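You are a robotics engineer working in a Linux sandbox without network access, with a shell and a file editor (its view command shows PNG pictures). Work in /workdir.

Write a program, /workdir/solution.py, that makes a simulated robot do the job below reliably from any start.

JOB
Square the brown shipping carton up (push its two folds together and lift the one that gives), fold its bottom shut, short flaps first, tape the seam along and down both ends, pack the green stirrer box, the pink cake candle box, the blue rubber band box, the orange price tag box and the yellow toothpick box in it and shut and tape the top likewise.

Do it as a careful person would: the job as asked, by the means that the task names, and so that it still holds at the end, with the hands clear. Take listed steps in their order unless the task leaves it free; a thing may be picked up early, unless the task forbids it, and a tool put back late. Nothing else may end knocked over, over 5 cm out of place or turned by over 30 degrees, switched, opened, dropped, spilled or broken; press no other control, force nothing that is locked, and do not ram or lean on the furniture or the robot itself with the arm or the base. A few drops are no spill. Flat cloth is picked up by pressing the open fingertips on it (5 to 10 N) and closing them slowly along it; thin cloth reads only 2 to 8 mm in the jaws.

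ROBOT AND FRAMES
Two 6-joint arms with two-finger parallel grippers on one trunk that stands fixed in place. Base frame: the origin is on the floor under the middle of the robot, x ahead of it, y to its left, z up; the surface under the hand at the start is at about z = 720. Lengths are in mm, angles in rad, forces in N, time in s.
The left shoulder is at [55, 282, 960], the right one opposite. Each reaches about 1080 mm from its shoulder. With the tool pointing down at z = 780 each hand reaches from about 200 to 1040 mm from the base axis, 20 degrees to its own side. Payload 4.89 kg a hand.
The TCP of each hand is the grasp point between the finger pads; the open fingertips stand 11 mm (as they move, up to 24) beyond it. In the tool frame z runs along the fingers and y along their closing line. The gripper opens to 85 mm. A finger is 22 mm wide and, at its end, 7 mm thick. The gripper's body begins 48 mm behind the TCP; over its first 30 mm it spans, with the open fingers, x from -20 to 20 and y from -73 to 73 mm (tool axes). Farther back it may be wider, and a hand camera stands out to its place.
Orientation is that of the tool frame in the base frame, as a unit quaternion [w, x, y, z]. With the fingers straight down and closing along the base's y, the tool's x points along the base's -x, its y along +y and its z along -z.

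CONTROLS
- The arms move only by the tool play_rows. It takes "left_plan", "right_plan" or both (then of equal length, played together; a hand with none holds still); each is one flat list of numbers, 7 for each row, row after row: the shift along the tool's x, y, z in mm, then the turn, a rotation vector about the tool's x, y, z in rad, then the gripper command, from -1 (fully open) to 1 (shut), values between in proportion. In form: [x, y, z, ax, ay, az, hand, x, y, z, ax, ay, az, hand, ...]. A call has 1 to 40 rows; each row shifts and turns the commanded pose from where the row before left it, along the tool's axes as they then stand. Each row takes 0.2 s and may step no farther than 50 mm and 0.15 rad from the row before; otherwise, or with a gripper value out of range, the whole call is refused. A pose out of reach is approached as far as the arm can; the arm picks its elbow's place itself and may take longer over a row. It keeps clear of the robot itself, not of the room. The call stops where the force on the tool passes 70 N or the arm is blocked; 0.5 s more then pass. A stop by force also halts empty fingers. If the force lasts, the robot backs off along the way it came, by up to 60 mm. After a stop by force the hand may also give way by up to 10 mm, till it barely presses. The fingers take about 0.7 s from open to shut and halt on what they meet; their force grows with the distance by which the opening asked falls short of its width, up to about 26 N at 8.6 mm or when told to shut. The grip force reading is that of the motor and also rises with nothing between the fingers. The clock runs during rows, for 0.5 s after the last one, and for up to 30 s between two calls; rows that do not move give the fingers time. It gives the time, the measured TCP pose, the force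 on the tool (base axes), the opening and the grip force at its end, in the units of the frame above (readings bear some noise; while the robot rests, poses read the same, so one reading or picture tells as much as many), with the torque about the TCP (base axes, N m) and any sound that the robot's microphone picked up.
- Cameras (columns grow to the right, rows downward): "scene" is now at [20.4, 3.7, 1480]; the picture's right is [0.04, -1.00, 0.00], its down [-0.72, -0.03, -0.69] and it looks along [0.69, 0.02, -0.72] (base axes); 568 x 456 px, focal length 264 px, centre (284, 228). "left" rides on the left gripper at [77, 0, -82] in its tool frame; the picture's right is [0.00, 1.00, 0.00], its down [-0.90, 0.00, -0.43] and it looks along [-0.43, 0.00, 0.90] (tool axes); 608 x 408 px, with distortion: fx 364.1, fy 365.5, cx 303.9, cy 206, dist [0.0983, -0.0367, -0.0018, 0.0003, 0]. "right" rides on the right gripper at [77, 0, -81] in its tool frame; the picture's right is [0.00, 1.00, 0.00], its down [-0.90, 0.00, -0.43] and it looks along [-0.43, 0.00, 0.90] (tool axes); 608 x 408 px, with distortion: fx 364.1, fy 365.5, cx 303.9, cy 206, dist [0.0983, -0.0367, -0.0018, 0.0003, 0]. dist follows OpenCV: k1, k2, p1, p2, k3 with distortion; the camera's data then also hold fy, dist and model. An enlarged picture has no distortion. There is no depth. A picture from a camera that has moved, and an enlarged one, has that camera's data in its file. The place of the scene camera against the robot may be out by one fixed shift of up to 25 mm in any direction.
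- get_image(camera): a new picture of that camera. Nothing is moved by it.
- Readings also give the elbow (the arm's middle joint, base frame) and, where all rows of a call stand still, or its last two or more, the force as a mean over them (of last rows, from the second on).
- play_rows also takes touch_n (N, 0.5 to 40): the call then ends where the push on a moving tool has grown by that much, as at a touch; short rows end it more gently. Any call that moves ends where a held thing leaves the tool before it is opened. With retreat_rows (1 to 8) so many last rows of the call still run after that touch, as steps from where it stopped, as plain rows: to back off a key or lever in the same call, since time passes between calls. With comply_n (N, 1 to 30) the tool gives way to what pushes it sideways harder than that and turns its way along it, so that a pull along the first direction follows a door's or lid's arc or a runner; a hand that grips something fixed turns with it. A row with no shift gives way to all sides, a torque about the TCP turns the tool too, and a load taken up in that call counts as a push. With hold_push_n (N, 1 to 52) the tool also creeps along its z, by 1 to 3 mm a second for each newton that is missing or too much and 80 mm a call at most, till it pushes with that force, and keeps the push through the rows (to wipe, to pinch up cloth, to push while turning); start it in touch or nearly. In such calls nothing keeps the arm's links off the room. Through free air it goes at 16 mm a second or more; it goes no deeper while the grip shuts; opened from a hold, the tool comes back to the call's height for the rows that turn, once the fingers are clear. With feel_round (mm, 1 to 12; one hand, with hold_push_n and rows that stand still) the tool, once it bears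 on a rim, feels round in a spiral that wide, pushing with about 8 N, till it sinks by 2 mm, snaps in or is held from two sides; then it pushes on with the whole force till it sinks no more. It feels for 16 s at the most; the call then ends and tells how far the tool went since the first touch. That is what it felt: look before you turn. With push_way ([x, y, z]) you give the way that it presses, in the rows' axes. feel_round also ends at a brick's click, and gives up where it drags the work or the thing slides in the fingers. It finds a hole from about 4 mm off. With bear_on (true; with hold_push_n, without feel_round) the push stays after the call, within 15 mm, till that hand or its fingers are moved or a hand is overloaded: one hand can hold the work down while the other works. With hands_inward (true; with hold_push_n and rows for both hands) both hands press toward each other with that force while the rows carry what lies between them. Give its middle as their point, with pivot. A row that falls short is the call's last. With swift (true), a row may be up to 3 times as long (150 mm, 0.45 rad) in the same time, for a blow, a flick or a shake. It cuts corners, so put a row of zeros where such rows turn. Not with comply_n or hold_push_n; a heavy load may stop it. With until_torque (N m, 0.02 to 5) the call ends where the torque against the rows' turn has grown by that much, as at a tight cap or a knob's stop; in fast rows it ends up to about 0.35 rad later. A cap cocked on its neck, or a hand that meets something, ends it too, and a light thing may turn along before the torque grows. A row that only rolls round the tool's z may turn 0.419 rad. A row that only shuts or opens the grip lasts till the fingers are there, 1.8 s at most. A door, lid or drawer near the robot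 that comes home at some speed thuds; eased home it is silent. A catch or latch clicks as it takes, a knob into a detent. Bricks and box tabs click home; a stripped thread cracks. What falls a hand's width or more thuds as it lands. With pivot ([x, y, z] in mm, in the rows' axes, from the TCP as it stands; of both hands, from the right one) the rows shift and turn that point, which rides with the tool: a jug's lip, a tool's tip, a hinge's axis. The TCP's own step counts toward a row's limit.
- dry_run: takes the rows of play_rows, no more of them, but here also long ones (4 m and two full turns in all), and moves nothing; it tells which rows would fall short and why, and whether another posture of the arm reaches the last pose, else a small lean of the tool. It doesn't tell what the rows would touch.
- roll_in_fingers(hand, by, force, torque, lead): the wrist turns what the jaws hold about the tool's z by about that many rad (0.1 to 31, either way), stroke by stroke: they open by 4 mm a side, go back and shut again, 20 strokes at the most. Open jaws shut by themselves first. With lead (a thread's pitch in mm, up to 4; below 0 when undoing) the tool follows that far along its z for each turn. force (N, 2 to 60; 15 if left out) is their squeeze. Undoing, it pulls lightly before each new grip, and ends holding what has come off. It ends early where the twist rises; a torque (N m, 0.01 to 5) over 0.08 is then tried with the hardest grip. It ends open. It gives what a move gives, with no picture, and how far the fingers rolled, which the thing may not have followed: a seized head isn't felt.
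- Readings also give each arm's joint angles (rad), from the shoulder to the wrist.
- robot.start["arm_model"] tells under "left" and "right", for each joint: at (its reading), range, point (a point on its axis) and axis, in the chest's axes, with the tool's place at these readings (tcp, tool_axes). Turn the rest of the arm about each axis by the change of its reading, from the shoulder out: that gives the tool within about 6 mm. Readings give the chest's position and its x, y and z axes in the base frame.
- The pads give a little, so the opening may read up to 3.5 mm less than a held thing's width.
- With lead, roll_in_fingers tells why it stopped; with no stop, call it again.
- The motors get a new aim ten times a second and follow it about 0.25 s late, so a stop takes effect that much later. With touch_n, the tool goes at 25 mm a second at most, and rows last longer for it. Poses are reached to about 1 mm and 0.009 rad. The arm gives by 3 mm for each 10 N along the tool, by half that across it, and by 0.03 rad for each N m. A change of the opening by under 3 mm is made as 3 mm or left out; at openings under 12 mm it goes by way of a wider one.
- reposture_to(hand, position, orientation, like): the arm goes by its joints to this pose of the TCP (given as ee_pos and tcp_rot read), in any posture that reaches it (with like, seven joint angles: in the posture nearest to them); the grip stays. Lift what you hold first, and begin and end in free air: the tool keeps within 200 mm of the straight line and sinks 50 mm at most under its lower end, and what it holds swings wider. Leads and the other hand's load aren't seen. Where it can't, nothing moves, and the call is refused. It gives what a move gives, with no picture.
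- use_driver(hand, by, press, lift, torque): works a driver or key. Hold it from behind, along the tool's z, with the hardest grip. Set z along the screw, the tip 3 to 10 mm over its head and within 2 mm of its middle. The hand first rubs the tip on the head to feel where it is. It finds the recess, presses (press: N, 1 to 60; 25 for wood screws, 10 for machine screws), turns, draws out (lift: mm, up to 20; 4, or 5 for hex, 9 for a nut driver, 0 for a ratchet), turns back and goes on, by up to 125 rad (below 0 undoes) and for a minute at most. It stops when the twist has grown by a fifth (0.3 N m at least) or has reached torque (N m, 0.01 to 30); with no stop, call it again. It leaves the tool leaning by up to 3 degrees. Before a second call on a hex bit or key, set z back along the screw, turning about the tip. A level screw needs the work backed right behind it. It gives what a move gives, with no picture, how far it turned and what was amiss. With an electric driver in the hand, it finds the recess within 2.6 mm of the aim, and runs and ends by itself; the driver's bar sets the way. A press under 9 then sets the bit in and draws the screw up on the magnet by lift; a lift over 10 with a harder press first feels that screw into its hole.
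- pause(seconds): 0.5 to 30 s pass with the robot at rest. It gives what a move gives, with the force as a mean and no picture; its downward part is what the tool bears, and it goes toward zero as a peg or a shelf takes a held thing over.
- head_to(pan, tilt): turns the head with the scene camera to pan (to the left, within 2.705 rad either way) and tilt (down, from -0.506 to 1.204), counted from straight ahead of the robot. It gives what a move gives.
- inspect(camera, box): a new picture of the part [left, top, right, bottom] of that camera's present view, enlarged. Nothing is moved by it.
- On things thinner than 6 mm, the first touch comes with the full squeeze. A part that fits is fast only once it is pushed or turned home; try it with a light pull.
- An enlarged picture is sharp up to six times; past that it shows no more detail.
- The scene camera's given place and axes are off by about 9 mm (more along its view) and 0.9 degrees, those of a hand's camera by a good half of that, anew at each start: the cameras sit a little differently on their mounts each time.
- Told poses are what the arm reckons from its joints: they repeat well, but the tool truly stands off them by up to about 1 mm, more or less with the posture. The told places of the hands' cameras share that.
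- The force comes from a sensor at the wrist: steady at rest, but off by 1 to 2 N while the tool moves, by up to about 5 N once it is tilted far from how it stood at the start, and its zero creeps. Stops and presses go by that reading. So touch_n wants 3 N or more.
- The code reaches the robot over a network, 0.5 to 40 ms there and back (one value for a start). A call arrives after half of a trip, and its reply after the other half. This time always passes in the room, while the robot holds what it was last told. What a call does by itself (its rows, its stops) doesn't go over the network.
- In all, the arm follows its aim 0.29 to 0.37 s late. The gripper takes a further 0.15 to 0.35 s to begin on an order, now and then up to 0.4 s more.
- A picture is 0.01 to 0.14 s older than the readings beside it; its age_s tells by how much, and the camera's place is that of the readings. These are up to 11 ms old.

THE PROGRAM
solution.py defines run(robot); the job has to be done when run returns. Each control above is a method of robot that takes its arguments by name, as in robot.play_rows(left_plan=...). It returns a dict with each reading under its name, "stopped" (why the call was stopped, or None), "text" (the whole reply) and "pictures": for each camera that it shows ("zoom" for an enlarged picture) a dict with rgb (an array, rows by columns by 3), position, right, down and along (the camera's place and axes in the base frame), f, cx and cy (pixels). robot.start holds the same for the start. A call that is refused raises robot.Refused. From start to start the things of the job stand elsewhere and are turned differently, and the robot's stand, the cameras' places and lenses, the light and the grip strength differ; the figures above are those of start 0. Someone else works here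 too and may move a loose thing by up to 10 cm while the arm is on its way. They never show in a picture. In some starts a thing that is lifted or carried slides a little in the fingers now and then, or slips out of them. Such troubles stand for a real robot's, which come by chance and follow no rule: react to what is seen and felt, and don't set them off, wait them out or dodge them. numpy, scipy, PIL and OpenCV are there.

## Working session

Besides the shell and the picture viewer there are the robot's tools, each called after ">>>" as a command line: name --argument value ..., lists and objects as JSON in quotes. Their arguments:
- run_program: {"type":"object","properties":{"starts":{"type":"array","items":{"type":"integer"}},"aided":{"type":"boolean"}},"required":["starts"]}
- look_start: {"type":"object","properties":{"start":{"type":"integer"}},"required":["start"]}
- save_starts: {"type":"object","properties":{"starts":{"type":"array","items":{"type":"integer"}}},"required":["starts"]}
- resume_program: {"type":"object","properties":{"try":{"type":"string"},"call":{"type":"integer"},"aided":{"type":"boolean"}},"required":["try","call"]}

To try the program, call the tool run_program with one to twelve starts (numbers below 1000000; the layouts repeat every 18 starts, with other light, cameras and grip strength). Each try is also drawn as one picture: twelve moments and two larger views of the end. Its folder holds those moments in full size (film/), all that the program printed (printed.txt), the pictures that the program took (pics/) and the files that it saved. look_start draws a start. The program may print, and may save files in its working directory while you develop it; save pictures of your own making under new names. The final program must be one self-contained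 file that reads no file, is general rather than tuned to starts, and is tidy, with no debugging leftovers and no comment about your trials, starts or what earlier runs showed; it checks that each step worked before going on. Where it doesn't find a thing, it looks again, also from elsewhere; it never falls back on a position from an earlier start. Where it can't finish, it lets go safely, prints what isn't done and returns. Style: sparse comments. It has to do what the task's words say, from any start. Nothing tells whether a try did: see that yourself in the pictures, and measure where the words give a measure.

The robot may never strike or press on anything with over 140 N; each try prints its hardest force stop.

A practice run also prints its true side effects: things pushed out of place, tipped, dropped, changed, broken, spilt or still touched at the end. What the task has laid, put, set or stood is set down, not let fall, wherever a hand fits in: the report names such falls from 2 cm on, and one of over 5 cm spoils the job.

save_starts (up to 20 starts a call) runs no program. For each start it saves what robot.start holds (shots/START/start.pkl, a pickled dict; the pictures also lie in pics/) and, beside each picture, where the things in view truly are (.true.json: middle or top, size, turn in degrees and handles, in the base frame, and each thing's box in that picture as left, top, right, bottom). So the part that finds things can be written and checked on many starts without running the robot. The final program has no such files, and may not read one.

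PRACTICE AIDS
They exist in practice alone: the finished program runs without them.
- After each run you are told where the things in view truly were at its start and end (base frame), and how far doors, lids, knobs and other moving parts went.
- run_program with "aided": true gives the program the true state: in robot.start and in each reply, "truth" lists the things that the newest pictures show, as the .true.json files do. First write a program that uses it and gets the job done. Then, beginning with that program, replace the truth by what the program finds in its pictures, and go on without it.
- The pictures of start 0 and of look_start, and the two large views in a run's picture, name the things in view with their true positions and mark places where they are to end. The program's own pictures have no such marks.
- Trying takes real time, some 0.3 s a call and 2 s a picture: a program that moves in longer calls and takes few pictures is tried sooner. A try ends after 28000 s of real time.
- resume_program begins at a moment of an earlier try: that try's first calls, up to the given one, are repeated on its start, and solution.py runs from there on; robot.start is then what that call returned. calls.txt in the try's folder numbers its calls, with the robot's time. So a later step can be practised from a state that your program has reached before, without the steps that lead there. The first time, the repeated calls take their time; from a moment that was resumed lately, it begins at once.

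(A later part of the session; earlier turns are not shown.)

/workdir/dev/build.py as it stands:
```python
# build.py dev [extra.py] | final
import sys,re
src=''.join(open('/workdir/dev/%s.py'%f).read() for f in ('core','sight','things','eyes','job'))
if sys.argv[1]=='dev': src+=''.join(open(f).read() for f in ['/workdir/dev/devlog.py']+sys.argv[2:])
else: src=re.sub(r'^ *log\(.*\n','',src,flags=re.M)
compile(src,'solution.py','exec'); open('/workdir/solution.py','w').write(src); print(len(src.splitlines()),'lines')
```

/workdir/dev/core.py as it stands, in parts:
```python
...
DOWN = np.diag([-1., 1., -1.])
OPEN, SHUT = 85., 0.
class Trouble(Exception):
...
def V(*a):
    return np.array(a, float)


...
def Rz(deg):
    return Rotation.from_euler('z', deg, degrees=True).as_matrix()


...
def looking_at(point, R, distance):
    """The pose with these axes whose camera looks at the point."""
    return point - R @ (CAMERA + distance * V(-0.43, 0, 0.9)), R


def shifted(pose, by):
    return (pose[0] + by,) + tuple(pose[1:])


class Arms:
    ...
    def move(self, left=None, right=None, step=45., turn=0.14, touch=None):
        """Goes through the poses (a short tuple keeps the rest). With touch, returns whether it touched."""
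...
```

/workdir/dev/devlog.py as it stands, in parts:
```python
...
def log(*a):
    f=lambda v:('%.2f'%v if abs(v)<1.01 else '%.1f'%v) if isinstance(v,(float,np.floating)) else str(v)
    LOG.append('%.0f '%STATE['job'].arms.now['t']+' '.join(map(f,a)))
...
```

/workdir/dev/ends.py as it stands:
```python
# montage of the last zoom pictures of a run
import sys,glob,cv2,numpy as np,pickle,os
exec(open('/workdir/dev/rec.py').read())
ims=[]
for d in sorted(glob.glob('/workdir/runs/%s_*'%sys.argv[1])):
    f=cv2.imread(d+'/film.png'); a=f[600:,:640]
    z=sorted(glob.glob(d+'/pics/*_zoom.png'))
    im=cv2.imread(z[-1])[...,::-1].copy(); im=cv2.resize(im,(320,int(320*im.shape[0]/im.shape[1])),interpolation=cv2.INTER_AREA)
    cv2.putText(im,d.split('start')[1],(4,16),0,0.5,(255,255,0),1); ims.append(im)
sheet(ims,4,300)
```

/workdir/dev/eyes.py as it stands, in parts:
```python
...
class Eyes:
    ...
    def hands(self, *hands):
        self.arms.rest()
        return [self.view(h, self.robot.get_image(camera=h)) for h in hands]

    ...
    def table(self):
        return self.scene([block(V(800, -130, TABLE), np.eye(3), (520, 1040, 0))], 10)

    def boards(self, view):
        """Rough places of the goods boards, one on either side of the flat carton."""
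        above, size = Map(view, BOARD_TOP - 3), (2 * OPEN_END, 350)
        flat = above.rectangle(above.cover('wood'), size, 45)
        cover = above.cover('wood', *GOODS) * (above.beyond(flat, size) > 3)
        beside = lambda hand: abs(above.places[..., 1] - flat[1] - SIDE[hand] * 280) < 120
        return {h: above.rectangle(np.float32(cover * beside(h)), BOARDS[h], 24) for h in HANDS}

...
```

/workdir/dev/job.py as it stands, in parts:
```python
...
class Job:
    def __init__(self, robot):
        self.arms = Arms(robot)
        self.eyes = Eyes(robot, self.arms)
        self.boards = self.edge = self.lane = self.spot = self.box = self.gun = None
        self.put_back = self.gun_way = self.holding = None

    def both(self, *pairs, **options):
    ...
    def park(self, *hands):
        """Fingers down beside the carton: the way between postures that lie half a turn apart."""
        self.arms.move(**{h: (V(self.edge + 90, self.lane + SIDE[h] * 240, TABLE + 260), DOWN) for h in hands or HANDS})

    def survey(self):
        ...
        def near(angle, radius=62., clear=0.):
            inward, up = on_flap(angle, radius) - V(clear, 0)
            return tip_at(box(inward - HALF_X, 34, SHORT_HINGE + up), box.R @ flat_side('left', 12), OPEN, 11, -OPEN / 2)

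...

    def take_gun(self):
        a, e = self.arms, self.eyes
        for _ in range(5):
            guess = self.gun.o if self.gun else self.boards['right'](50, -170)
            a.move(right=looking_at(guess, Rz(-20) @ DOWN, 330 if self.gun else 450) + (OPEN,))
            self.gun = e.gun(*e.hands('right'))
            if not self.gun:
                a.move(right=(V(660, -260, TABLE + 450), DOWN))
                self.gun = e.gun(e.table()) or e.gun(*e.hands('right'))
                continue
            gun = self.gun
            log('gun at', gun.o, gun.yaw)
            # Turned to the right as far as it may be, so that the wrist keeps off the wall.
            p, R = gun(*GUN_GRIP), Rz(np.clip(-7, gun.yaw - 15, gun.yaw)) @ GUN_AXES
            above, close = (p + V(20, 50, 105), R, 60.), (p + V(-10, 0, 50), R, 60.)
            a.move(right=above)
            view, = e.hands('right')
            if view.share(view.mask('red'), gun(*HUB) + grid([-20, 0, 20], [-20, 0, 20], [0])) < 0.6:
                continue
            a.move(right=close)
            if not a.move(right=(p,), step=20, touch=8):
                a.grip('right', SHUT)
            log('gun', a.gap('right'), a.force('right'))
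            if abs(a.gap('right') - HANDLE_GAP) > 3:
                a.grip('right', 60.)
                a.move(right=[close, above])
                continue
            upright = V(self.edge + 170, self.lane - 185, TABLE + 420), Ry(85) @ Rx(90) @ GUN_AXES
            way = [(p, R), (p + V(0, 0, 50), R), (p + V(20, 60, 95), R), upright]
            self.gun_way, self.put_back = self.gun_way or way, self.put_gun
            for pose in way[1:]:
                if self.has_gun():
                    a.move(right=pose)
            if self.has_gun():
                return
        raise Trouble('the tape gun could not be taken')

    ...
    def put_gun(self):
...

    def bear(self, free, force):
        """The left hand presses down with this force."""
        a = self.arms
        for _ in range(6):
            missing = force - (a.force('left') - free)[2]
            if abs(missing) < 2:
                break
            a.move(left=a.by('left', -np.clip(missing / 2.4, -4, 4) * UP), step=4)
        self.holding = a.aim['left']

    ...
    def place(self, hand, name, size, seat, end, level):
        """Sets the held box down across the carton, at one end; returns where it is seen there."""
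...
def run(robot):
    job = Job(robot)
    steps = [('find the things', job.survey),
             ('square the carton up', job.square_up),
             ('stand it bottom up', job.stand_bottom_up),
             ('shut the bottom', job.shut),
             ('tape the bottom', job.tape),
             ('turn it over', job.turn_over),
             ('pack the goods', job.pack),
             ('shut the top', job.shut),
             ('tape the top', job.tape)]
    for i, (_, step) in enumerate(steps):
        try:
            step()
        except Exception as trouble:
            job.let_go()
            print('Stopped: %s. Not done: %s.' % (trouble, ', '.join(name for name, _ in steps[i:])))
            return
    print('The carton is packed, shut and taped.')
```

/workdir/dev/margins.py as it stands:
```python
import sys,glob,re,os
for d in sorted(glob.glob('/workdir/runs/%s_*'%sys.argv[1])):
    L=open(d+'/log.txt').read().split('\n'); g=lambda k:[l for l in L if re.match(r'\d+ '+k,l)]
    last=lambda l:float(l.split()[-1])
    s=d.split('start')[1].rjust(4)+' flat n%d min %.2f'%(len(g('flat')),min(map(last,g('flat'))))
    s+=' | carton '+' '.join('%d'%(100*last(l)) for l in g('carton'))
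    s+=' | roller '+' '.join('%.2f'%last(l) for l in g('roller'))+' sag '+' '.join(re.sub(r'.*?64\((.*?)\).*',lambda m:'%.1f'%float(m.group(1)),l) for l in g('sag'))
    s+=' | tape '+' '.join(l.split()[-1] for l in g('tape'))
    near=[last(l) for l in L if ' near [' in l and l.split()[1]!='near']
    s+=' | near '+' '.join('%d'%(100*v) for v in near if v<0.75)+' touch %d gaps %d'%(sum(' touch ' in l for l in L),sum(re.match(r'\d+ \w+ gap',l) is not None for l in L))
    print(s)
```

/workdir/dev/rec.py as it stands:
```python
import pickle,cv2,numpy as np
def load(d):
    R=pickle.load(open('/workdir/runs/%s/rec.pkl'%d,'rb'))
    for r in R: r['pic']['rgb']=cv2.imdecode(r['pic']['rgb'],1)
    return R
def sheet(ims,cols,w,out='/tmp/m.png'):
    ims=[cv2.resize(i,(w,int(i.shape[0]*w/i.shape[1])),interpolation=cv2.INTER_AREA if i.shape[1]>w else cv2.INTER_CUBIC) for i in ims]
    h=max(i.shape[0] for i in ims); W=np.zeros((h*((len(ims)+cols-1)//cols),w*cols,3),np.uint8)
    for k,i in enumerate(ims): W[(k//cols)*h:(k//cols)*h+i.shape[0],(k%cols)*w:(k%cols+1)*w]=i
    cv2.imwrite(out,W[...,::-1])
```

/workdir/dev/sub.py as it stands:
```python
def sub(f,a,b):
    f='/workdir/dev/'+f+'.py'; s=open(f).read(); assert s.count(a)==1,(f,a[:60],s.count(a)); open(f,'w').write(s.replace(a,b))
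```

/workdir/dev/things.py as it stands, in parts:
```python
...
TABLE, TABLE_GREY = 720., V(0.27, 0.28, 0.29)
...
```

```bash
cd /workdir
python3 dev/margins.py 044; for d in runs/044_*; do echo $d $(grep -E " floor " $d/log.txt | cut -d' ' -f3-) '| sag' $(grep -E " sag " $d/log.txt | grep -oE "float64\(-?[0-9]+\.[0-9]" | cut -c9-) '| gun' $(grep -E " gun at " $d/log.txt | cut -d' ' -f4- | tr -s ' ' | sed 's/749. \]//') '| picks' $(grep -cE " gap [0-9.]+ \[" $d/log.txt) $(grep -c touch $d/log.txt); done; python3 dev/ends.py 044
```

```text
1638 flat n4 min 0.70 | carton 83 92 52 88 89 93 93 94 94 94 94 92 94 96 95 56 86 | roller 0.96 0.97 sag 2.5 1.2 | tape 0.26 0.68 0.86 0.44 0.33 0.70 0.84 0.51 | near 4 touch 0 gaps 6
1657 flat n6 min 0.68 | carton 99 78 62 86 86 88 89 91 90 90 91 89 91 93 89 59 88 | roller 0.96 0.94 sag 0.9 5.1 | tape 0.35 0.70 0.84 0.46 0.36 0.68 0.82 0.47 | near  touch 0 gaps 5
1676 flat n6 min 0.68 | carton 75 88 55 88 87 80 91 94 95 93 94 90 93 92 91 63 86 | roller 0.96 0.97 sag 3.1 1.5 | tape 0.35 0.69 0.86 0.37 0.35 0.69 0.78 0.45 | near 28 touch 0 gaps 5
1695 flat n6 min 0.61 | carton 77 84 57 90 89 89 82 89 89 89 89 88 88 88 85 57 86 | roller 0.95 0.96 sag 2.6 1.5 | tape 0.30 0.72 0.88 0.42 0.32 0.72 0.86 0.47 | near 32 69 touch 0 gaps 5
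1714 flat n6 min 0.68 | carton 98 76 47 87 89 90 81 89 89 88 88 88 88 88 85 56 89 | roller 0.90 0.91 sag 0.2 1.4 | tape 0.43 0.73 0.83 0.38 0.29 0.71 0.81 0.33 | near  touch 0 gaps 5
1733 flat n6 min 0.61 | carton 86 89 57 89 90 93 81 89 90 89 90 89 92 90 92 60 88 | roller 0.96 0.96 sag -0.2 0.6 | tape 0.45 0.70 0.91 0.41 0.38 0.70 0.88 0.39 | near  touch 0 gaps 5
1752 flat n8 min 0.64 | carton 97 89 56 88 89 88 83 90 90 91 91 90 89 90 92 55 87 | roller 0.97 0.96 sag 1.7 0.3 | tape 0.33 0.69 0.90 0.33 0.35 0.69 0.85 0.56 | near  touch 0 gaps 5
1771 flat n6 min 0.68 | carton 91 84 55 90 89 92 87 90 89 92 92 92 93 93 92 60 87 | roller 0.96 0.95 sag -1.7 1.2 | tape 0.30 0.70 0.96 0.43 0.35 0.71 0.88 0.42 | near 31 56 touch 0 gaps 5
1790 flat n6 min 0.64 | carton 97 74 61 88 88 88 84 88 88 88 89 87 89 88 85 57 89 | roller 0.96 0.96 sag 2.6 2.6 | tape 0.35 0.68 0.83 0.26 0.23 0.67 0.75 0.40 | near  touch 0 gaps 5
1809 flat n4 min 0.73 | carton 98 93 56 88 88 86 86 96 95 95 95 91 90 92 94 66 84 | roller 0.96 0.96 sag 2.4 4.3 | tape 0.31 0.68 0.92 0.47 0.30 0.67 0.89 0.46 | near  touch 0 gaps 5
1833 flat n6 min 0.63 | carton 78 77 53 85 84 84 82 86 86 86 87 88 87 87 89 56 89 | roller 0.96 0.96 sag -0.3 0.1 | tape 0.36 0.72 0.82 0.42 0.40 0.70 0.78 0.42 | near  touch 0 gaps 5
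1847 flat n4 min 0.69 | carton 78 87 67 88 88 95 84 89 90 89 90 88 88 90 89 57 86 | roller 0.96 0.94 sag 1.3 1.5 | tape 0.32 0.70 0.88 0.28 0.30 0.69 0.86 0.38 | near  touch 0 gaps 5
runs/044_start1638 0.49 179 14.4 | sag 2.5 1.1 | gun [ 756.2 -478.6 7.6 [ 758.1 -493.3 -7.5 | picks 46 0
runs/044_start1657 0.89 179 38.7 | sag 0.8 5.0 | gun [ 842.2 -518.9 2.3 [ 846.6 -530.1 -7.6 | picks 45 0
runs/044_start1676 -0.11 179 19.8 | sag 3.1 1.4 | gun [ 760.2 -475. 9.3 [ 765.9 -490.1 -6.6 | picks 44 0
runs/044_start1695 0.09 179 24.8 | sag 2.5 1.5 | gun [ 754.2 -477.8 10.0 [ 761.8 -495. -5.3 | picks 43 0
runs/044_start1714 0.19 179 10.9 | sag 0.1 1.3 | gun [ 847.8 -578.6 4.1 [ 851.7 -592.3 -7.7 | picks 45 0
runs/044_start1733 0.19 179 17.3 | sag -0.1 0.5 | gun [ 810. -478.3 9.6 [ 813.1 -496.3 -6.1 | picks 43 0
runs/044_start1752 0.39 179 14.5 | sag 1.6 0.2 | gun [ 760.7 -476. 9.8 [ 763.8 -492.3 -5.6 | picks 43 0
runs/044_start1771 -0.01 179 32.6 | sag -1.6 1.1 | gun [ 803.9 -490.4 8.9 [ 809.2 -506.4 -6.4 | picks 43 0
runs/044_start1790 0.49 179 12.7 | sag 2.5 2.5 | gun [ 793.9 -520. 7.0 [ 798. -536.2 -7.0 | picks 44 0
runs/044_start1809 -0.01 179 24.7 | sag 2.3 4.2 | gun [ 858.5 -489.8 14.7 [ 864. -503.7 -1.0 | picks 45 0
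runs/044_start1833 -0.61 176.6 5.2 | sag -0.2 0.1 | gun [ 759.6 -574.2 9.2 [ 765. -589.9 -6.7 | picks 45 0
runs/044_start1847 0.39 179 17.8 | sag 1.3 1.4 | gun [ 807.1 -479.9 10.1 [ 812.2 -496.1 -5.3 | picks 45 0
```

View /tmp/m.png

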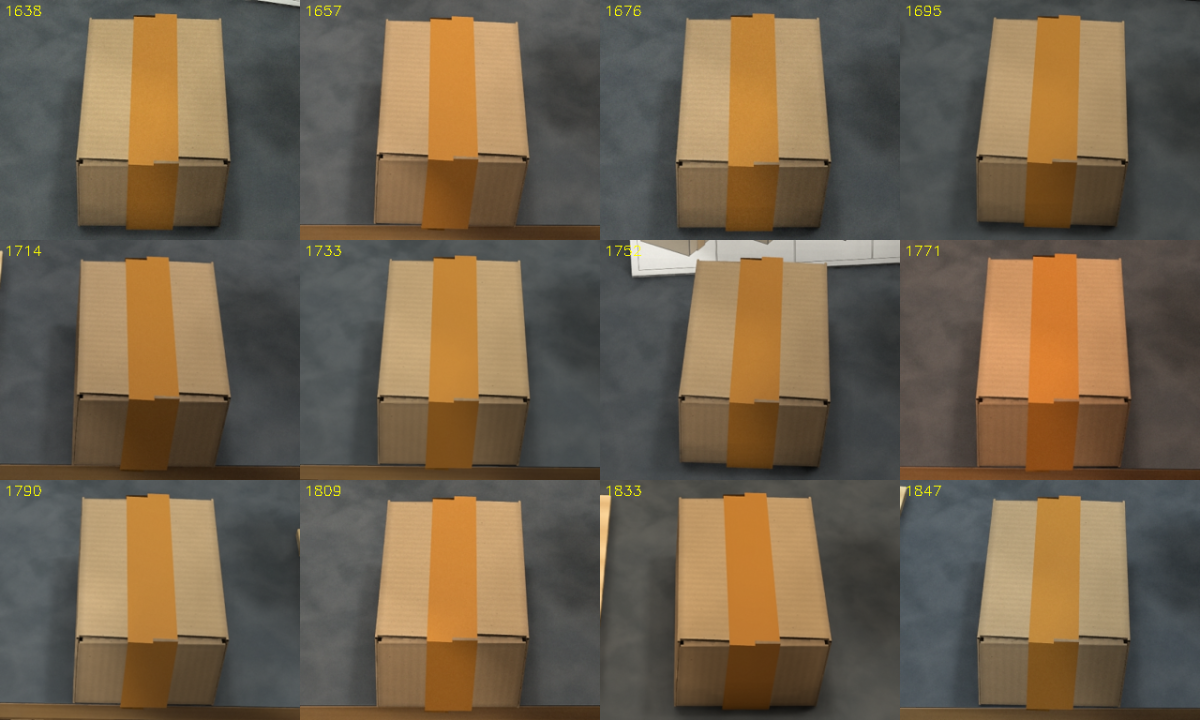

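```bash
cd /workdir; grep -E " (gun|sag|roller|roll) " runs/044_start1833/log.txt | tail -28 | cut -c1-130; grep -h "gun down" runs/044_*/log.txt runs/037_*/log.txt | awk '{print $0}' | grep -oE "\[[^]]*\]" | awk 'NR%2==1' | tr -d '[]' | awk '{printf "%s ", $3}'; grep -E " (green|pink|blue|orange|yellow) (near|gap|down|packed)" runs/044_start1638/log.txt | cut -c1-120
```

```text
218   roll -113 -5 off 3.8 push 4.4 gap 22.1 [-112.7    0.2   -8.7] [-0.6 -1.2 16. ]
240 gun down [-0.3 -0.  -1.3] [-1.6  0.5 -2.1]
514 gun at [ 765.  -589.9  749. ] -6.7
522 gun 22.1 [-2.8  0.1  2. ]
530 roller 4.1 1.5 0.96
530 sag (np.float64(0.146436326325992), array([-195.6,   31. ,    0. ]))
535   roll 120 -5 off 4.0 push 3.5 gap 22.1 [121.1   0.8  -3.6] [-2.4 -3.1 15.8]
536   roll 120 -5 off 6.8 push 4.6 gap 22.1 [119.8   0.9  -3.7] [-3.2 -2.9 16.1]
537   roll 120 13 off 8.0 push 5.1 gap 22.1 [119.9   0.5  14. ] [-2.9 -3.  16.1]
538   roll 120 31 off 8.6 push 5.5 gap 22.1 [119.9   0.8  31.3] [-2.9 -2.9 16.2]
540   roll 120 45 off 8.6 push 5.6 gap 22.1 [119.6   0.7  45.8] [-3.  -3.  16.4]
544   roll 100 65 off 2.0 push 14.9 gap 22.1 [99.5  0.  72.2] [-1.5 -3.6 15.2]
544   roll 100 65 off 0.3 push 11.5 gap 22.1 [99.3 -0.1 72.3] [-1.7 -3.4 15.4]
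545   roll 100 65 off -0.7 push 9.2 gap 22.1 [99.8  0.6 72.3] [-1.8 -3.7 15.2]
547   roll 65 65 off -0.8 push 8.6 gap 22.1 [67.2 -0.4 72.5] [-1.8 -3.1 15.4]
549   roll 35 65 off -0.6 push 8.9 gap 22.1 [37.  -0.5 72.5] [-1.8 -3.5 15.2]
551   roll 5 65 off -0.6 push 8.8 gap 22.1 [ 7.6  0.  72.6] [-1.8 -3.6 15.1]
552   roll -25 65 off -0.5 push 11.3 gap 22.1 [-21.4  -0.1  72.7] [-2.1 -3.4 15.4]
559   roll -35 65 off -1.5 push 8.6 gap 22.1 [-31.7   0.1  72.5] [ 0.2 -0.2  1.6]
561   roll -55 65 off -1.5 push 5.1 gap 22.1 [-50.7   0.2  72.1] [ 0.1 -0.4  1.7]
564   roll -75 65 off -0.2 push 4.5 gap 22.1 [-70.8   0.6  71.2] [0.2 0.  1.7]
566   roll -95 65 off 0.9 push 3.0 gap 22.1 [-90.8  -0.5  70.2] [ 0.1 -0.3  1.7]
567   roll -95 65 off 2.5 push 5.9 gap 22.1 [-91.    0.2  69.9] [ 0.1 -0.4  1.6]
580   roll -119 46 off 4.0 push 6.2 gap 22.1 [-124.7    2.1   39.9] [-0.2 -0.1 19.3]
582   roll -119 31 off 3.2 push 5.2 gap 22.1 [-124.6    1.4   25.6] [-0.8  0.6 19. ]
584   roll -119 13 off 3.5 push 5.6 gap 22.1 [-124.3    1.6    7.9] [-0.6  0.2 19.1]
585   roll -119 -5 off 3.4 push 6.0 gap 22.1 [-124.     1.9  -10.7] [-0.7  0.3 19.1]
608 gun down [-0.  -0.2 -0.9] [-1.4 -0.1 -1.6]
0.7 1. 2.2 11.7 7.5 3.7 16.7 4.5 -0.2 2. 0.2 1.6 1.6 0.6 -0.5 0.8 -0.3 -2.3 -0.1 -0.3 -0.2 -0.6 1.2 -1.3 -0.9 -0.6 0.2 0.6 0.1 1. 5.8 -0.1 -1.4 1.6 1.2 0. 2.9 -1.1 1. 21.9 1.6 276 green near [624.4 221.5  87.9 747.   -0.4  -0. ] 1.00
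281 green gap 44.1 [624.4 221.5 747. ] 87.9
293 green down 0.00 [-0.5  0.  19.3  0.1] 7 [ 0.   0.  -0.8]
299 green near [733.2 -52.5  87.8 740.2   2.3  -0. ] 0.96
301 green packed [ 48.   -0.3 -32.6] {1: 757.0, -1: 727.0} 
305 pink near [709.5 221.4 -86.  745.    0.5  -0. ] 1.00
310 pink gap 49.3 [709.5 221.4 745. ] -86.0
322 pink down 0.00 [-0.6 -0.  18.  -0.2] 7 [-0.1  0.1  0.1]
328 pink near [638.1 -50.5  88.7 738.4   4.1   0. ] 1.00
330 pink packed [-47.4  -0.7 -34.3] {1: 757.0, -1: 753.0} 
335 blue near [ 755.2 -305.4   83.9  749.6    0.4    0. ] 1.00
340 blue gap 51.3 [ 755.2 -305.4  749.6] 83.9
352 blue down 0.00 [-1.8 -0.  20.5  0.5] 7 [ 0.   0.5 -1. ]
358 blue near [730.7 -53.   88.2 774.3   0.2  -0. ] 0.97
360 blue packed [45.4 -0.8  1.6] {1: 791.0, -1: 753.0} 
364 orange near [791.5 221.1  87.1 746.1  -0.5  -0. ] 1.00
370 orange gap 0.00 [791.5 221.1 746.1] 87.1
373 orange near [775.7 240.4  80.7 746.2  -0.2   0. ] 0.04
376 orange near [731.6 247.4  80.5 745.9  -0.7  -0. ] 1.00
382 orange gap 39.1 [731.6 247.4 745.9] 80.5
393 orange down 0.00 [-0.4 -0.  19.9 -0.2] 7 [0.  0.8 0.2]
399 orange near [638.1 -49.5  88.2 767.1   0.   -0. ] 0.99
402 orange packed [-47.6   0.4  -5.7] {1: 791.0, -1: 781.0} 
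406 yellow near [ 664.9 -301.1   90.1  747.4    0.2   -0. ] 1.00
411 yellow gap 41.2 [ 664.9 -301.1  747.4] 90.1
425 yellow down 0.00 [-2.3 -0.  19.1  0.4] 7 [-0.2 -0.2  0.6]
430 yellow near [638.3 -50.   88.  797.    0.1   0. ] 0.98
433 yellow packed [-47.4  -0.1  24.3] {1: 791.0, -1: 811.0} 
```

```bash
cd /workdir; cat > /tmp/e.py <<'E'
exec(open('/workdir/dev/sub.py').read())
sub('job','''    def take_gun(self):
        a, e = self.arms, self.eyes
        for _ in range(5):
            guess = self.gun.o if self.gun else self.boards['right'](50, -170)
            a.move(right=looking_at(guess, Rz(-20) @ DOWN, 330 if self.gun else 450) + (OPEN,))
            self.gun = e.gun(*e.hands('right'))
            if not self.gun:
                a.move(right=(V(660, -260, TABLE + 450), DOWN))
                self.gun = e.gun(e.table()) or e.gun(*e.hands('right'))
                continue
            gun = self.gun
            log('gun at', gun.o, gun.yaw)
''','''    def see_gun(self):
        a, e = self.arms, self.eyes
        for _ in range(4):
            guess = self.gun.o if self.gun else self.boards['right'](50, -170)
            a.move(right=looking_at(guess, Rz(-20) @ DOWN, 330 if self.gun else 450) + (OPEN,))
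            self.gun = e.gun(*e.hands('right'))
            if self.gun:
                log('gun at', self.gun.o, self.gun.yaw)
                return self.gun
            a.move(right=(V(660, -260, TABLE + 450), DOWN))
            self.gun = e.gun(e.table()) or e.gun(*e.hands('right'))
        raise Trouble('the tape gun was not found')

    def take_gun(self):
        a, e = self.arms, self.eyes
        for _ in range(5):
            gun = self.see_gun()
''')
sub('job','''            self.gun_way, self.put_back = self.gun_way or way, self.put_gun
''','''            self.gun_place, self.gun_way, self.put_back = self.gun_place or gun, self.gun_way or way, self.put_gun
''')
sub('job','''        self.put_back = self.gun_way = self.holding = None
''','''        self.put_back = self.gun_place = self.gun_way = self.holding = None
''')
sub('job','''    def bear(self, free, force):
''','''    def settle_gun(self):
        """Lays the gun down anew if it has come to lie off its place."""
        for tries in range(3):
            if self.see_gun().near(self.gun_place, 36, 25):
                return
            if tries < 2:
                self.take_gun()
                self.put_gun()
        raise Trouble('the tape gun lies off its place')

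    def bear(self, free, force):
''')
sub('job','''             ('tape the top', job.tape)]''','''             ('tape the top', job.tape),
             ('put the tape gun back', job.settle_gun)]''')
E
python3 /tmp/e.py && cat > dev/x8.py <<'E'

def MAIN(robot):
    job=Job(robot); job.survey(); job.park('left'); job.take_gun()
    way=job.gun_way
    job.gun_way=[shifted(p,V(38,12,0)) for p in way]; job.put_gun(); job.gun_way=way
    job.settle_gun(); log('done')
E
python3 dev/build.py dev dev/x8.py
```

```text
1564 lines
```

>>> run_program --starts '[1833]'

```text
start 1833: the program ran to its end; ended at 106 s after 69 calls; force stops 0; side effects: none; picture: runs/045_start1833/film.png
truly, at the start (base frame, mm): brown shipping carton middle [762.0, -97.0, 722.0], turned -96.0 degrees; green stirrer box middle [609.0, 152.0, 747.0], turned -104.0 degrees; brown shipping carton inside top [718.0, -93.0, 793.0], turned -96.0 degrees; pink cake candle box middle [707.0, 113.0, 745.0], turned -88.0 degrees; blue rubber band box middle [745.0, -402.0, 749.0], turned -95.0 degrees; orange price tag box middle [789.0, 110.0, 746.0], turned -95.0 degrees; yellow toothpick box middle [655.0, -398.0, 747.0], turned -89.0 degrees; long goods board middle [747.0, 112.0, 730.0], turned -92.0 degrees; rubber ball middle [872.0, 107.0, 754.0], turned -92.0 degrees; short goods board middle [703.0, -401.0, 726.0], turned -92.0 degrees; brown shipping carton back bottom flap middle [662.0, -228.0, 731.0], turned to 0.0 degrees (shut 90.0, open 0.0); brown shipping carton back wall middle [748.0, -237.0, 731.0], turned to 178.0 degrees (shut 90.0, open 0.0); brown shipping carton back top flap middle [834.0, -245.0, 731.0], turned to 0.0 degrees (shut 90.0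, open 0.0); brown shipping carton left bottom flap middle [684.0, -54.0, 728.0], turned to 0.0 degrees (shut 90.0, open 0.0); brown shipping carton left wall middle [766.0, -62.0, 728.0], turned to 2.0 degrees (shut 90.0, open 0.0); red tape gun middle [760.0, -573.0, 749.0], turned 10.0 degrees
truly, at the end (base frame, mm): brown shipping carton middle [762.0, -97.0, 722.0], turned -96.0 degrees; green stirrer box middle [609.0, 152.0, 747.0], turned -104.0 degrees; brown shipping carton inside top [718.0, -93.0, 793.0], turned -96.0 degrees; pink cake candle box middle [707.0, 113.0, 745.0], turned -88.0 degrees; blue rubber band box middle [745.0, -402.0, 749.0], turned -95.0 degrees; orange price tag box middle [789.0, 110.0, 746.0], turned -95.0 degrees; yellow toothpick box middle [655.0, -398.0, 747.0], turned -89.0 degrees; red tape gun middle [767.0, -588.0, 749.0], turned -6.0 degrees; long goods board middle [747.0, 112.0, 730.0], turned -92.0 degrees; short goods board middle [703.0, -401.0, 726.0], turned -92.0 degrees; brown shipping carton left bottom flap middle [684.0, -54.0, 728.0], turned to 0.0 degrees (shut 90.0, open 0.0); rubber ball middle [872.0, 107.0, 754.0], turned -92.0 degrees; brown shipping carton front bottom flap middle [677.0, -89.0, 722.0], turned to 0.0 degrees (shut 90.0, open 0.0); brown shipping carton left wall middle [766.0, -62.0, 728.0], turned to 2.0 degrees (shut 90.0, open 0.0); brown shipping carton right wall middle [745.0, -272.0, 724.0], turned to 2.0 degrees (shut 90.0, open 0.0); brown shipping carton right top flap middle [827.0, -280.0, 724.0], turned to -0.0 degrees (shut 90.0, open 0.0)
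truly, parts that move: brown shipping carton back bottom flap turns from 90 (shut) to 0 (open) degrees: 0 at the start, 0 to 0 on the way, 0 at the end; brown shipping carton back wall turns from 90 (shut) to 0 (open) degrees: 178 at the start, 178 to 178 on the way, 178 at the end; brown shipping carton back top flap turns from 90 (shut) to 0 (open) degrees: 0 at the start, 0 to 0 on the way, 0 at the end; brown shipping carton left bottom flap turns from 90 (shut) to 0 (open) degrees: 0 at the start, 0 to 0 on the way, 0 at the end; brown shipping carton left wall turns from 90 (shut) to 0 (open) degrees: 2 at the start, 2 to 2 on the way, 2 at the end; brown shipping carton right bottom flap turns from 90 (shut) to 0 (open) degrees: -0 at the start, -0 to -0 on the way, -0 at the end; brown shipping carton front bottom flap turns from 90 (shut) to 0 (open) degrees: 0 at the start, 0 to 0 on the way, 0 at the end; brown shipping carton right wall turns from 90 (shut) to 0 (open) degrees: 2 at the start, 2 to 2 on the way, 2 at the end
```

```bash
cd /workdir; python3 dev/build.py dev
```

```text
1558 lines
```

>>> run_program --starts '[1864,1884,1903,1922,1942,1961,1977,1990,2010,2029,2048,2068]'

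```text
start 1864: the program ran to its end; ended at 632 s after 391 calls; force stops 0; side effects: none; picture: runs/046_start1864/film.png
truly, at the start (base frame, mm): brown shipping carton middle [731.0, 14.0, 722.0], turned -99.0 degrees; green stirrer box middle [626.0, 227.0, 747.0], turned -93.0 degrees; brown shipping carton inside top [687.0, 21.0, 793.0], turned -99.0 degrees; pink cake candle box middle [711.0, 225.0, 745.0], turned -87.0 degrees; blue rubber band box middle [735.0, -312.0, 749.0], turned -92.0 degrees; orange price tag box middle [793.0, 223.0, 746.0], turned -94.0 degrees; yellow toothpick box middle [645.0, -313.0, 747.0], turned -86.0 degrees; brown shipping carton back bottom flap middle [624.0, -111.0, 731.0], turned to 0.0 degrees (shut 90.0, open 0.0); brown shipping carton left bottom flap middle [655.0, 62.0, 728.0], turned to 0.0 degrees (shut 90.0, open 0.0); brown shipping carton front bottom flap middle [645.0, 28.0, 722.0], turned to 0.0 degrees (shut 90.0, open 0.0); brown shipping carton back wall middle [709.0, -124.0, 731.0], turned to 178.0 degrees (shut 90.0, open 0.0); long goods board middle [751.0, 224.0, 730.0], turned -91.0 degrees; short goods board middle [693.0, -313.0, 726.0], turned -89.0 degrees; brown shipping carton left wall middle [736.0, 49.0, 728.0], turned to 2.0 degrees (shut 90.0, open 0.0); brown shipping carton back top flap middle [794.0, -138.0, 731.0], turned to 0.0 degrees (shut 90.0, open 0.0); brown shipping carton left top flap middle [818.0, 36.0, 728.0], turned to 0.0 degrees (shut 90.0, open 0.0)
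truly, at the end (base frame, mm): brown shipping carton middle [693.0, 16.0, 772.0], turned -4.0 degrees; green stirrer box middle [737.0, -59.0, 742.0], turned -94.0 degrees; brown shipping carton front top flap middle [691.0, -19.0, 823.0], turned to 90.3 degrees (shut 90.0, open 0.0); red tape gun middle [774.0, -505.0, 749.0], turned -4.0 degrees; long goods board middle [751.0, 224.0, 730.0], turned -91.0 degrees; brown shipping carton left top flap middle [621.0, -49.0, 819.0], turned to 90.0 degrees (shut 90.0, open 0.0); brown shipping carton right top flap middle [763.0, -61.0, 819.0], turned to 90.0 degrees (shut 90.0, open 0.0); brown shipping carton back top flap middle [693.0, -92.0, 823.0], turned to 90.2 degrees (shut 90.0, open 0.0); rubber ball middle [876.0, 221.0, 754.0], turned -91.0 degrees; brown shipping carton left wall middle [585.0, -49.0, 772.0], turned to 87.3 degrees (shut 90.0, open 0.0); brown shipping carton right wall middle [798.0, -62.0, 772.0], turned to 87.3 degrees (shut 90.0, open 0.0); short goods board middle [693.0, -313.0, 726.0], turned -89.0 degrees; brown shipping carton back wall middle [690.0, -127.0, 772.0], turned to 92.7 degrees (shut 90.0, open 0.0)
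truly, parts that move: brown shipping carton back bottom flap turns from 90 (shut) to 0 (open) degrees: 0 at the start, 0 to 90.4 on the way, 90 at the end; brown shipping carton left bottom flap turns from 90 (shut) to 0 (open) degrees: 0 at the start, 0 to 91.2 on the way, 89.7 at the end; brown shipping carton front bottom flap turns from 90 (shut) to 0 (open) degrees: 0 at the start, 0 to 90.3 on the way, 90 at the end; brown shipping carton back wall turns from 90 (shut) to 0 (open) degrees: 178 at the start, 45.1 to 178 on the way, 92.7 at the end; brown shipping carton left wall turns from 90 (shut) to 0 (open) degrees: 2 at the start, 2 to 134.9 on the way, 87.3 at the end; brown shipping carton back top flap turns from 90 (shut) to 0 (open) degrees: 0 at the start, -95.3 to 90.3 on the way, 90.2 at the end; brown shipping carton left top flap turns from 90 (shut) to 0 (open) degrees: 0 at the start, 0 to 90.1 on the way, 90 at the end; brown shipping carton right bottom flap turns from 90 (shut) to 0 (open) degrees: -0 at the start, -0 to 91.6 on the way, 89.7 at the end
The carton is packed, shut and taped.

start 1884: the program ran to its end; ended at 604 s after 390 calls; force stops 0; side effects: none; picture: runs/046_start1884/film.png
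truly, at the start (base frame, mm): brown shipping carton middle [795.0, 8.0, 722.0], turned -72.0 degrees; green stirrer box middle [708.0, 220.0, 747.0], turned 69.0 degrees; brown shipping carton inside top [752.0, -5.0, 793.0], turned -72.0 degrees; pink cake candle box middle [810.0, 222.0, 745.0], turned -86.0 degrees; blue rubber band box middle [845.0, -316.0, 749.0], turned -91.0 degrees; orange price tag box middle [898.0, 199.0, 746.0], turned 126.0 degrees; yellow toothpick box middle [755.0, -320.0, 747.0], turned -85.0 degrees; brown shipping carton back bottom flap middle [755.0, -151.0, 731.0], turned to 0.0 degrees (shut 90.0, open 0.0); long goods board middle [850.0, 222.0, 730.0], turned -90.0 degrees; short goods board middle [803.0, -318.0, 726.0], turned -88.0 degrees; brown shipping carton back wall middle [837.0, -125.0, 731.0], turned to 178.0 degrees (shut 90.0, open 0.0); brown shipping carton left bottom flap middle [706.0, 17.0, 728.0], turned to 0.0 degrees (shut 90.0, open 0.0); brown shipping carton left wall middle [784.0, 42.0, 728.0], turned to 2.0 degrees (shut 90.0, open 0.0); brown shipping carton front bottom flap middle [713.0, -18.0, 722.0], turned to 0.0 degrees (shut 90.0, open 0.0); brown shipping carton left top flap middle [863.0, 67.0, 728.0], turned to 0.0 degrees (shut 90.0, open 0.0); rubber ball middle [975.0, 222.0, 754.0], turned -90.0 degrees
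truly, at the end (base frame, mm): brown shipping carton middle [753.0, 13.0, 772.0], turned -4.0 degrees; brown shipping carton front top flap middle [751.0, -22.0, 823.0], turned to 90.3 degrees (shut 90.0, open 0.0); red tape gun middle [888.0, -501.0, 749.0], turned -2.0 degrees; brown shipping carton left top flap middle [681.0, -52.0, 819.0], turned to 90.0 degrees (shut 90.0, open 0.0); long goods board middle [850.0, 222.0, 730.0], turned -90.0 degrees; brown shipping carton right top flap middle [823.0, -65.0, 819.0], turned to 90.0 degrees (shut 90.0, open 0.0); brown shipping carton back top flap middle [753.0, -95.0, 823.0], turned to 90.2 degrees (shut 90.0, open 0.0); brown shipping carton front bottom flap middle [751.0, -22.0, 722.0], turned to 90.0 degrees (shut 90.0, open 0.0); brown shipping carton left wall middle [645.0, -52.0, 772.0], turned to 87.3 degrees (shut 90.0, open 0.0); brown shipping carton right wall middle [858.0, -65.0, 772.0], turned to 87.3 degrees (shut 90.0, open 0.0); short goods board middle [803.0, -318.0, 726.0], turned -88.0 degrees; rubber ball middle [975.0, 222.0, 754.0], turned -90.0 degrees; brown shipping carton back wall middle [750.0, -130.0, 772.0], turned to 92.7 degrees (shut 90.0, open 0.0)
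truly, parts that move: brown shipping carton back bottom flap turns from 90 (shut) to 0 (open) degrees: 0 at the start, 0 to 90.4 on the way, 90 at the end; brown shipping carton back wall turns from 90 (shut) to 0 (open) degrees: 178 at the start, 45 to 178 on the way, 92.7 at the end; brown shipping carton left bottom flap turns from 90 (shut) to 0 (open) degrees: 0 at the start, 0 to 91.5 on the way, 89.7 at the end; brown shipping carton left wall turns from 90 (shut) to 0 (open) degrees: 2 at the start, 2 to 135 on the way, 87.3 at the end; brown shipping carton front bottom flap turns from 90 (shut) to 0 (open) degrees: 0 at the start, 0 to 90.3 on the way, 90 at the end; brown shipping carton left top flap turns from 90 (shut) to 0 (open) degrees: 0 at the start, 0 to 90 on the way, 90 at the end; brown shipping carton right bottom flap turns from 90 (shut) to 0 (open) degrees: -0 at the start, -0 to 91.9 on the way, 89.7 at the end; brown shipping carton front top flap turns from 90 (shut) to 0 (open) degrees: 0 at the start, -95.9 to 90.3 on the way, 90.3 at the end
The carton is packed, shut and taped.

start 1903: the program ran to its end; ended at 603 s after 384 calls; force stops 0; side effects: none; picture: runs/046_start1903/film.png
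truly, at the start (base frame, mm): brown shipping carton middle [792.0, 17.0, 722.0], turned -99.0 degrees; green stirrer box middle [725.0, 222.0, 747.0], turned -92.0 degrees; brown shipping carton inside top [748.0, 24.0, 793.0], turned -99.0 degrees; pink cake candle box middle [810.0, 222.0, 745.0], turned -86.0 degrees; blue rubber band box middle [840.0, -330.0, 749.0], turned -95.0 degrees; orange price tag box middle [897.0, 265.0, 746.0], turned -80.0 degrees; yellow toothpick box middle [750.0, -327.0, 747.0], turned -89.0 degrees; brown shipping carton left bottom flap middle [716.0, 65.0, 728.0], turned to 0.0 degrees (shut 90.0, open 0.0); brown shipping carton front bottom flap middle [706.0, 31.0, 722.0], turned to 0.0 degrees (shut 90.0, open 0.0); long goods board middle [850.0, 222.0, 730.0], turned -90.0 degrees; brown shipping carton left wall middle [797.0, 52.0, 728.0], turned to 2.0 degrees (shut 90.0, open 0.0); brown shipping carton right bottom flap middle [682.0, -142.0, 724.0], turned to -0.0 degrees (shut 90.0, open 0.0); brown shipping carton back bottom flap middle [684.0, -107.0, 731.0], turned to 0.0 degrees (shut 90.0, open 0.0); brown shipping carton right wall middle [763.0, -156.0, 724.0], turned to 2.0 degrees (shut 90.0, open 0.0); short goods board middle [798.0, -329.0, 726.0], turned -92.0 degrees; brown shipping carton back wall middle [769.0, -121.0, 731.0], turned to 178.0 degrees (shut 90.0, open 0.0)
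truly, at the end (base frame, mm): brown shipping carton middle [754.0, 10.0, 772.0], turned -4.0 degrees; green stirrer box middle [802.0, -64.0, 742.0], turned -93.0 degrees; brown shipping carton front top flap middle [751.0, -26.0, 823.0], turned to 90.3 degrees (shut 90.0, open 0.0); red tape gun middle [854.0, -495.0, 749.0], turned -7.0 degrees; brown shipping carton left top flap middle [681.0, -56.0, 819.0], turned to 90.0 degrees (shut 90.0, open 0.0); long goods board middle [850.0, 222.0, 730.0], turned -90.0 degrees; brown shipping carton right top flap middle [823.0, -68.0, 819.0], turned to 90.0 degrees (shut 90.0, open 0.0); brown shipping carton back top flap middle [753.0, -98.0, 823.0], turned to 90.2 degrees (shut 90.0, open 0.0); brown shipping carton front bottom flap middle [751.0, -26.0, 722.0], turned to 90.0 degrees (shut 90.0, open 0.0); short goods board middle [798.0, -329.0, 726.0], turned -92.0 degrees; brown shipping carton left wall middle [646.0, -56.0, 772.0], turned to 87.3 degrees (shut 90.0, open 0.0); brown shipping carton right wall middle [859.0, -69.0, 772.0], turned to 87.3 degrees (shut 90.0, open 0.0); rubber ball middle [975.0, 222.0, 754.0], turned -90.0 degrees; brown shipping carton left bottom flap middle [681.0, -56.0, 725.0], turned to 89.7 degrees (shut 90.0, open 0.0); brown shipping carton back wall middle [751.0, -134.0, 772.0], turned to 92.7 degrees (shut 90.0, open 0.0)
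truly, parts that move: brown shipping carton left bottom flap turns from 90 (shut) to 0 (open) degrees: 0 at the start, 0 to 92.2 on the way, 89.7 at the end; brown shipping carton front bottom flap turns from 90 (shut) to 0 (open) degrees: 0 at the start, 0 to 90.3 on the way, 90 at the end; brown shipping carton left wall turns from 90 (shut) to 0 (open) degrees: 2 at the start, 2 to 134.7 on the way, 87.3 at the end; brown shipping carton right bottom flap turns from 90 (shut) to 0 (open) degrees: -0 at the start, -0 to 92.2 on the way, 89.7 at the end; brown shipping carton back bottom flap turns from 90 (shut) to 0 (open) degrees: 0 at the start, 0 to 90.4 on the way, 90 at the end; brown shipping carton right wall turns from 90 (shut) to 0 (open) degrees: 2 at the start, 2 to 134.7 on the way, 87.3 at the end; brown shipping carton back wall turns from 90 (shut) to 0 (open) degrees: 178 at the start, 45.3 to 178 on the way, 92.7 at the end; brown shipping carton right top flap turns from 90 (shut) to 0 (open) degrees: -0 at the start, -0 to 91.6 on the way, 90 at the end
The carton is packed, shut and taped.

start 1922: the program ran to its end; ended at 616 s after 382 calls; force stops 0; side effects: none; picture: runs/046_start1922/film.png
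truly, at the start (base frame, mm): brown shipping carton middle [769.0, 6.0, 722.0], turned -93.0 degrees; green stirrer box middle [611.0, 241.0, 747.0], turned -76.0 degrees; brown shipping carton inside top [725.0, 9.0, 793.0], turned -93.0 degrees; pink cake candle box middle [710.0, 222.0, 745.0], turned -86.0 degrees; blue rubber band box middle [759.0, -325.0, 749.0], turned -99.0 degrees; orange price tag box middle [792.0, 222.0, 746.0], turned -93.0 degrees; yellow toothpick box middle [670.0, -315.0, 747.0], turned -93.0 degrees; brown shipping carton back bottom flap middle [675.0, -129.0, 731.0], turned to 0.0 degrees (shut 90.0, open 0.0); long goods board middle [750.0, 222.0, 730.0], turned -90.0 degrees; short goods board middle [717.0, -320.0, 726.0], turned -96.0 degrees; brown shipping carton back wall middle [761.0, -134.0, 731.0], turned to 178.0 degrees (shut 90.0, open 0.0); brown shipping carton front bottom flap middle [683.0, 11.0, 722.0], turned to 0.0 degrees (shut 90.0, open 0.0); brown shipping carton left bottom flap middle [689.0, 46.0, 728.0], turned to 0.0 degrees (shut 90.0, open 0.0); rubber ball middle [875.0, 222.0, 754.0], turned -90.0 degrees; brown shipping carton back top flap middle [847.0, -138.0, 731.0], turned to 0.0 degrees (shut 90.0, open 0.0); brown shipping carton left wall middle [771.0, 41.0, 728.0], turned to 2.0 degrees (shut 90.0, open 0.0)
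truly, at the end (base frame, mm): brown shipping carton middle [691.0, 14.0, 772.0], turned -3.0 degrees; brown shipping carton front top flap middle [689.0, -22.0, 823.0], turned to 90.3 degrees (shut 90.0, open 0.0); red tape gun middle [755.0, -500.0, 749.0], turned -7.0 degrees; long goods board middle [750.0, 222.0, 730.0], turned -90.0 degrees; brown shipping carton left top flap middle [619.0, -53.0, 819.0], turned to 90.0 degrees (shut 90.0, open 0.0); brown shipping carton right top flap middle [761.0, -64.0, 819.0], turned to 90.0 degrees (shut 90.0, open 0.0); brown shipping carton back top flap middle [692.0, -94.0, 823.0], turned to 90.2 degrees (shut 90.0, open 0.0); rubber ball middle [875.0, 222.0, 754.0], turned -90.0 degrees; brown shipping carton left wall middle [584.0, -53.0, 772.0], turned to 87.3 degrees (shut 90.0, open 0.0); short goods board middle [717.0, -320.0, 726.0], turned -96.0 degrees; brown shipping carton right wall middle [797.0, -64.0, 772.0], turned to 87.3 degrees (shut 90.0, open 0.0); brown shipping carton left bottom flap middle [619.0, -53.0, 725.0], turned to 89.7 degrees (shut 90.0, open 0.0); brown shipping carton back wall middle [690.0, -130.0, 772.0], turned to 92.7 degrees (shut 90.0, open 0.0)
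truly, parts that move: brown shipping carton back bottom flap turns from 90 (shut) to 0 (open) degrees: 0 at the start, 0 to 90.4 on the way, 90 at the end; brown shipping carton back wall turns from 90 (shut) to 0 (open) degrees: 178 at the start, 45 to 178 on the way, 92.7 at the end; brown shipping carton front bottom flap turns from 90 (shut) to 0 (open) degrees: 0 at the start, 0 to 90.3 on the way, 90 at the end; brown shipping carton left bottom flap turns from 90 (shut) to 0 (open) degrees: 0 at the start, 0 to 94.1 on the way, 89.7 at the end; brown shipping carton back top flap turns from 90 (shut) to 0 (open) degrees: 0 at the start, -98.5 to 90.3 on the way, 90.2 at the end; brown shipping carton left wall turns from 90 (shut) to 0 (open) degrees: 2 at the start, 2 to 135 on the way, 87.3 at the end; brown shipping carton right bottom flap turns from 90 (shut) to 0 (open) degrees: -0 at the start, -0 to 91.5 on the way, 89.7 at the end; brown shipping carton right wall turns from 90 (shut) to 0 (open) degrees: 2 at the start, 2 to 135 on the way, 87.3 at the end
The carton is packed, shut and taped.

start 1942: the program ran to its end; ended at 636 s after 385 calls; force stops 0; side effects: none; picture: runs/046_start1942/film.png
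truly, at the start (base frame, mm): brown shipping carton middle [793.0, -46.0, 722.0], turned -89.0 degrees; green stirrer box middle [662.0, 178.0, 747.0], turned -94.0 degrees; brown shipping carton inside top [749.0, -47.0, 793.0], turned -89.0 degrees; pink cake candle box middle [747.0, 176.0, 745.0], turned -88.0 degrees; blue rubber band box middle [764.0, -378.0, 749.0], turned -95.0 degrees; orange price tag box middle [829.0, 174.0, 746.0], turned -95.0 degrees; yellow toothpick box middle [674.0, -376.0, 747.0], turned -89.0 degrees; long goods board middle [787.0, 175.0, 730.0], turned -92.0 degrees; brown shipping carton left bottom flap middle [710.0, -13.0, 728.0], turned to 0.0 degrees (shut 90.0, open 0.0); brown shipping carton left wall middle [793.0, -11.0, 728.0], turned to 2.0 degrees (shut 90.0, open 0.0); rubber ball middle [912.0, 171.0, 754.0], turned -92.0 degrees; brown shipping carton front bottom flap middle [707.0, -48.0, 722.0], turned to 0.0 degrees (shut 90.0, open 0.0); brown shipping carton back bottom flap middle [709.0, -188.0, 731.0], turned to 0.0 degrees (shut 90.0, open 0.0); short goods board middle [722.0, -377.0, 726.0], turned -92.0 degrees; brown shipping carton left top flap middle [875.0, -10.0, 728.0], turned to 0.0 degrees (shut 90.0, open 0.0); brown shipping carton back wall middle [796.0, -186.0, 731.0], turned to 178.0 degrees (shut 90.0, open 0.0)
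truly, at the end (base frame, mm): brown shipping carton middle [705.0, -38.0, 772.0], turned -3.0 degrees; brown shipping carton front top flap middle [703.0, -74.0, 823.0], turned to 90.3 degrees (shut 90.0, open 0.0); red tape gun middle [812.0, -554.0, 749.0], turned -6.0 degrees; long goods board middle [787.0, 175.0, 730.0], turned -92.0 degrees; brown shipping carton left top flap middle [633.0, -105.0, 819.0], turned to 90.0 degrees (shut 90.0, open 0.0); brown shipping carton right top flap middle [775.0, -116.0, 819.0], turned to 90.0 degrees (shut 90.0, open 0.0); brown shipping carton back top flap middle [705.0, -146.0, 823.0], turned to 90.2 degrees (shut 90.0, open 0.0); brown shipping carton front bottom flap middle [703.0, -74.0, 722.0], turned to 90.0 degrees (shut 90.0, open 0.0); brown shipping carton left wall middle [598.0, -104.0, 772.0], turned to 87.3 degrees (shut 90.0, open 0.0); short goods board middle [722.0, -377.0, 726.0], turned -92.0 degrees; rubber ball middle [912.0, 171.0, 754.0], turned -92.0 degrees; brown shipping carton right wall middle [811.0, -116.0, 772.0], turned to 87.3 degrees (shut 90.0, open 0.0); brown shipping carton left bottom flap middle [633.0, -105.0, 725.0], turned to 89.7 degrees (shut 90.0, open 0.0); brown shipping carton back wall middle [704.0, -182.0, 772.0], turned to 92.7 degrees (shut 90.0, open 0.0)
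truly, parts that move: brown shipping carton left bottom flap turns from 90 (shut) to 0 (open) degrees: 0 at the start, 0 to 93.6 on the way, 89.7 at the end; brown shipping carton left wall turns from 90 (shut) to 0 (open) degrees: 2 at the start, 2 to 134.5 on the way, 87.3 at the end; brown shipping carton front bottom flap turns from 90 (shut) to 0 (open) degrees: 0 at the start, 0 to 90.3 on the way, 90 at the end; brown shipping carton back bottom flap turns from 90 (shut) to 0 (open) degrees: 0 at the start, 0 to 90.4 on the way, 90 at the end; brown shipping carton left top flap turns from 90 (shut) to 0 (open) degrees: 0 at the start, 0 to 90 on the way, 90 at the end; brown shipping carton back wall turns from 90 (shut) to 0 (open) degrees: 178 at the start, 45.5 to 178 on the way, 92.7 at the end; brown shipping carton right bottom flap turns from 90 (shut) to 0 (open) degrees: -0 at the start, -0 to 91.3 on the way, 89.7 at the end; brown shipping carton right wall turns from 90 (shut) to 0 (open) degrees: 2 at the start, 2 to 134.5 on the way, 87.3 at the end
The carton is packed, shut and taped.

start 1961: the program ran to its end; ended at 597 s after 366 calls; force stops 0; side effects: none; picture: runs/046_start1961/film.png
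truly, at the start (base frame, mm): brown shipping carton middle [769.0, -8.0, 722.0], turned -84.0 degrees; green stirrer box middle [673.0, 216.0, 747.0], turned -90.0 degrees; brown shipping carton inside top [725.0, -12.0, 793.0], turned -84.0 degrees; pink cake candle box middle [758.0, 218.0, 745.0], turned -84.0 degrees; blue rubber band box middle [805.0, -317.0, 749.0], turned -92.0 degrees; orange price tag box middle [840.0, 221.0, 746.0], turned -91.0 degrees; yellow toothpick box middle [715.0, -319.0, 747.0], turned -86.0 degrees; long goods board middle [798.0, 220.0, 730.0], turned -88.0 degrees; rubber ball middle [923.0, 224.0, 754.0], turned -88.0 degrees; brown shipping carton left wall middle [765.0, 27.0, 728.0], turned to 2.0 degrees (shut 90.0, open 0.0); brown shipping carton left bottom flap middle [683.0, 19.0, 728.0], turned to 0.0 degrees (shut 90.0, open 0.0); short goods board middle [763.0, -318.0, 726.0], turned -89.0 degrees; brown shipping carton right bottom flap middle [706.0, -190.0, 724.0], turned to -0.0 degrees (shut 90.0, open 0.0); brown shipping carton left top flap middle [847.0, 36.0, 728.0], turned to 0.0 degrees (shut 90.0, open 0.0); brown shipping carton back bottom flap middle [698.0, -156.0, 731.0], turned to 0.0 degrees (shut 90.0, open 0.0); brown shipping carton front bottom flap middle [683.0, -17.0, 722.0], turned to 0.0 degrees (shut 90.0, open 0.0)
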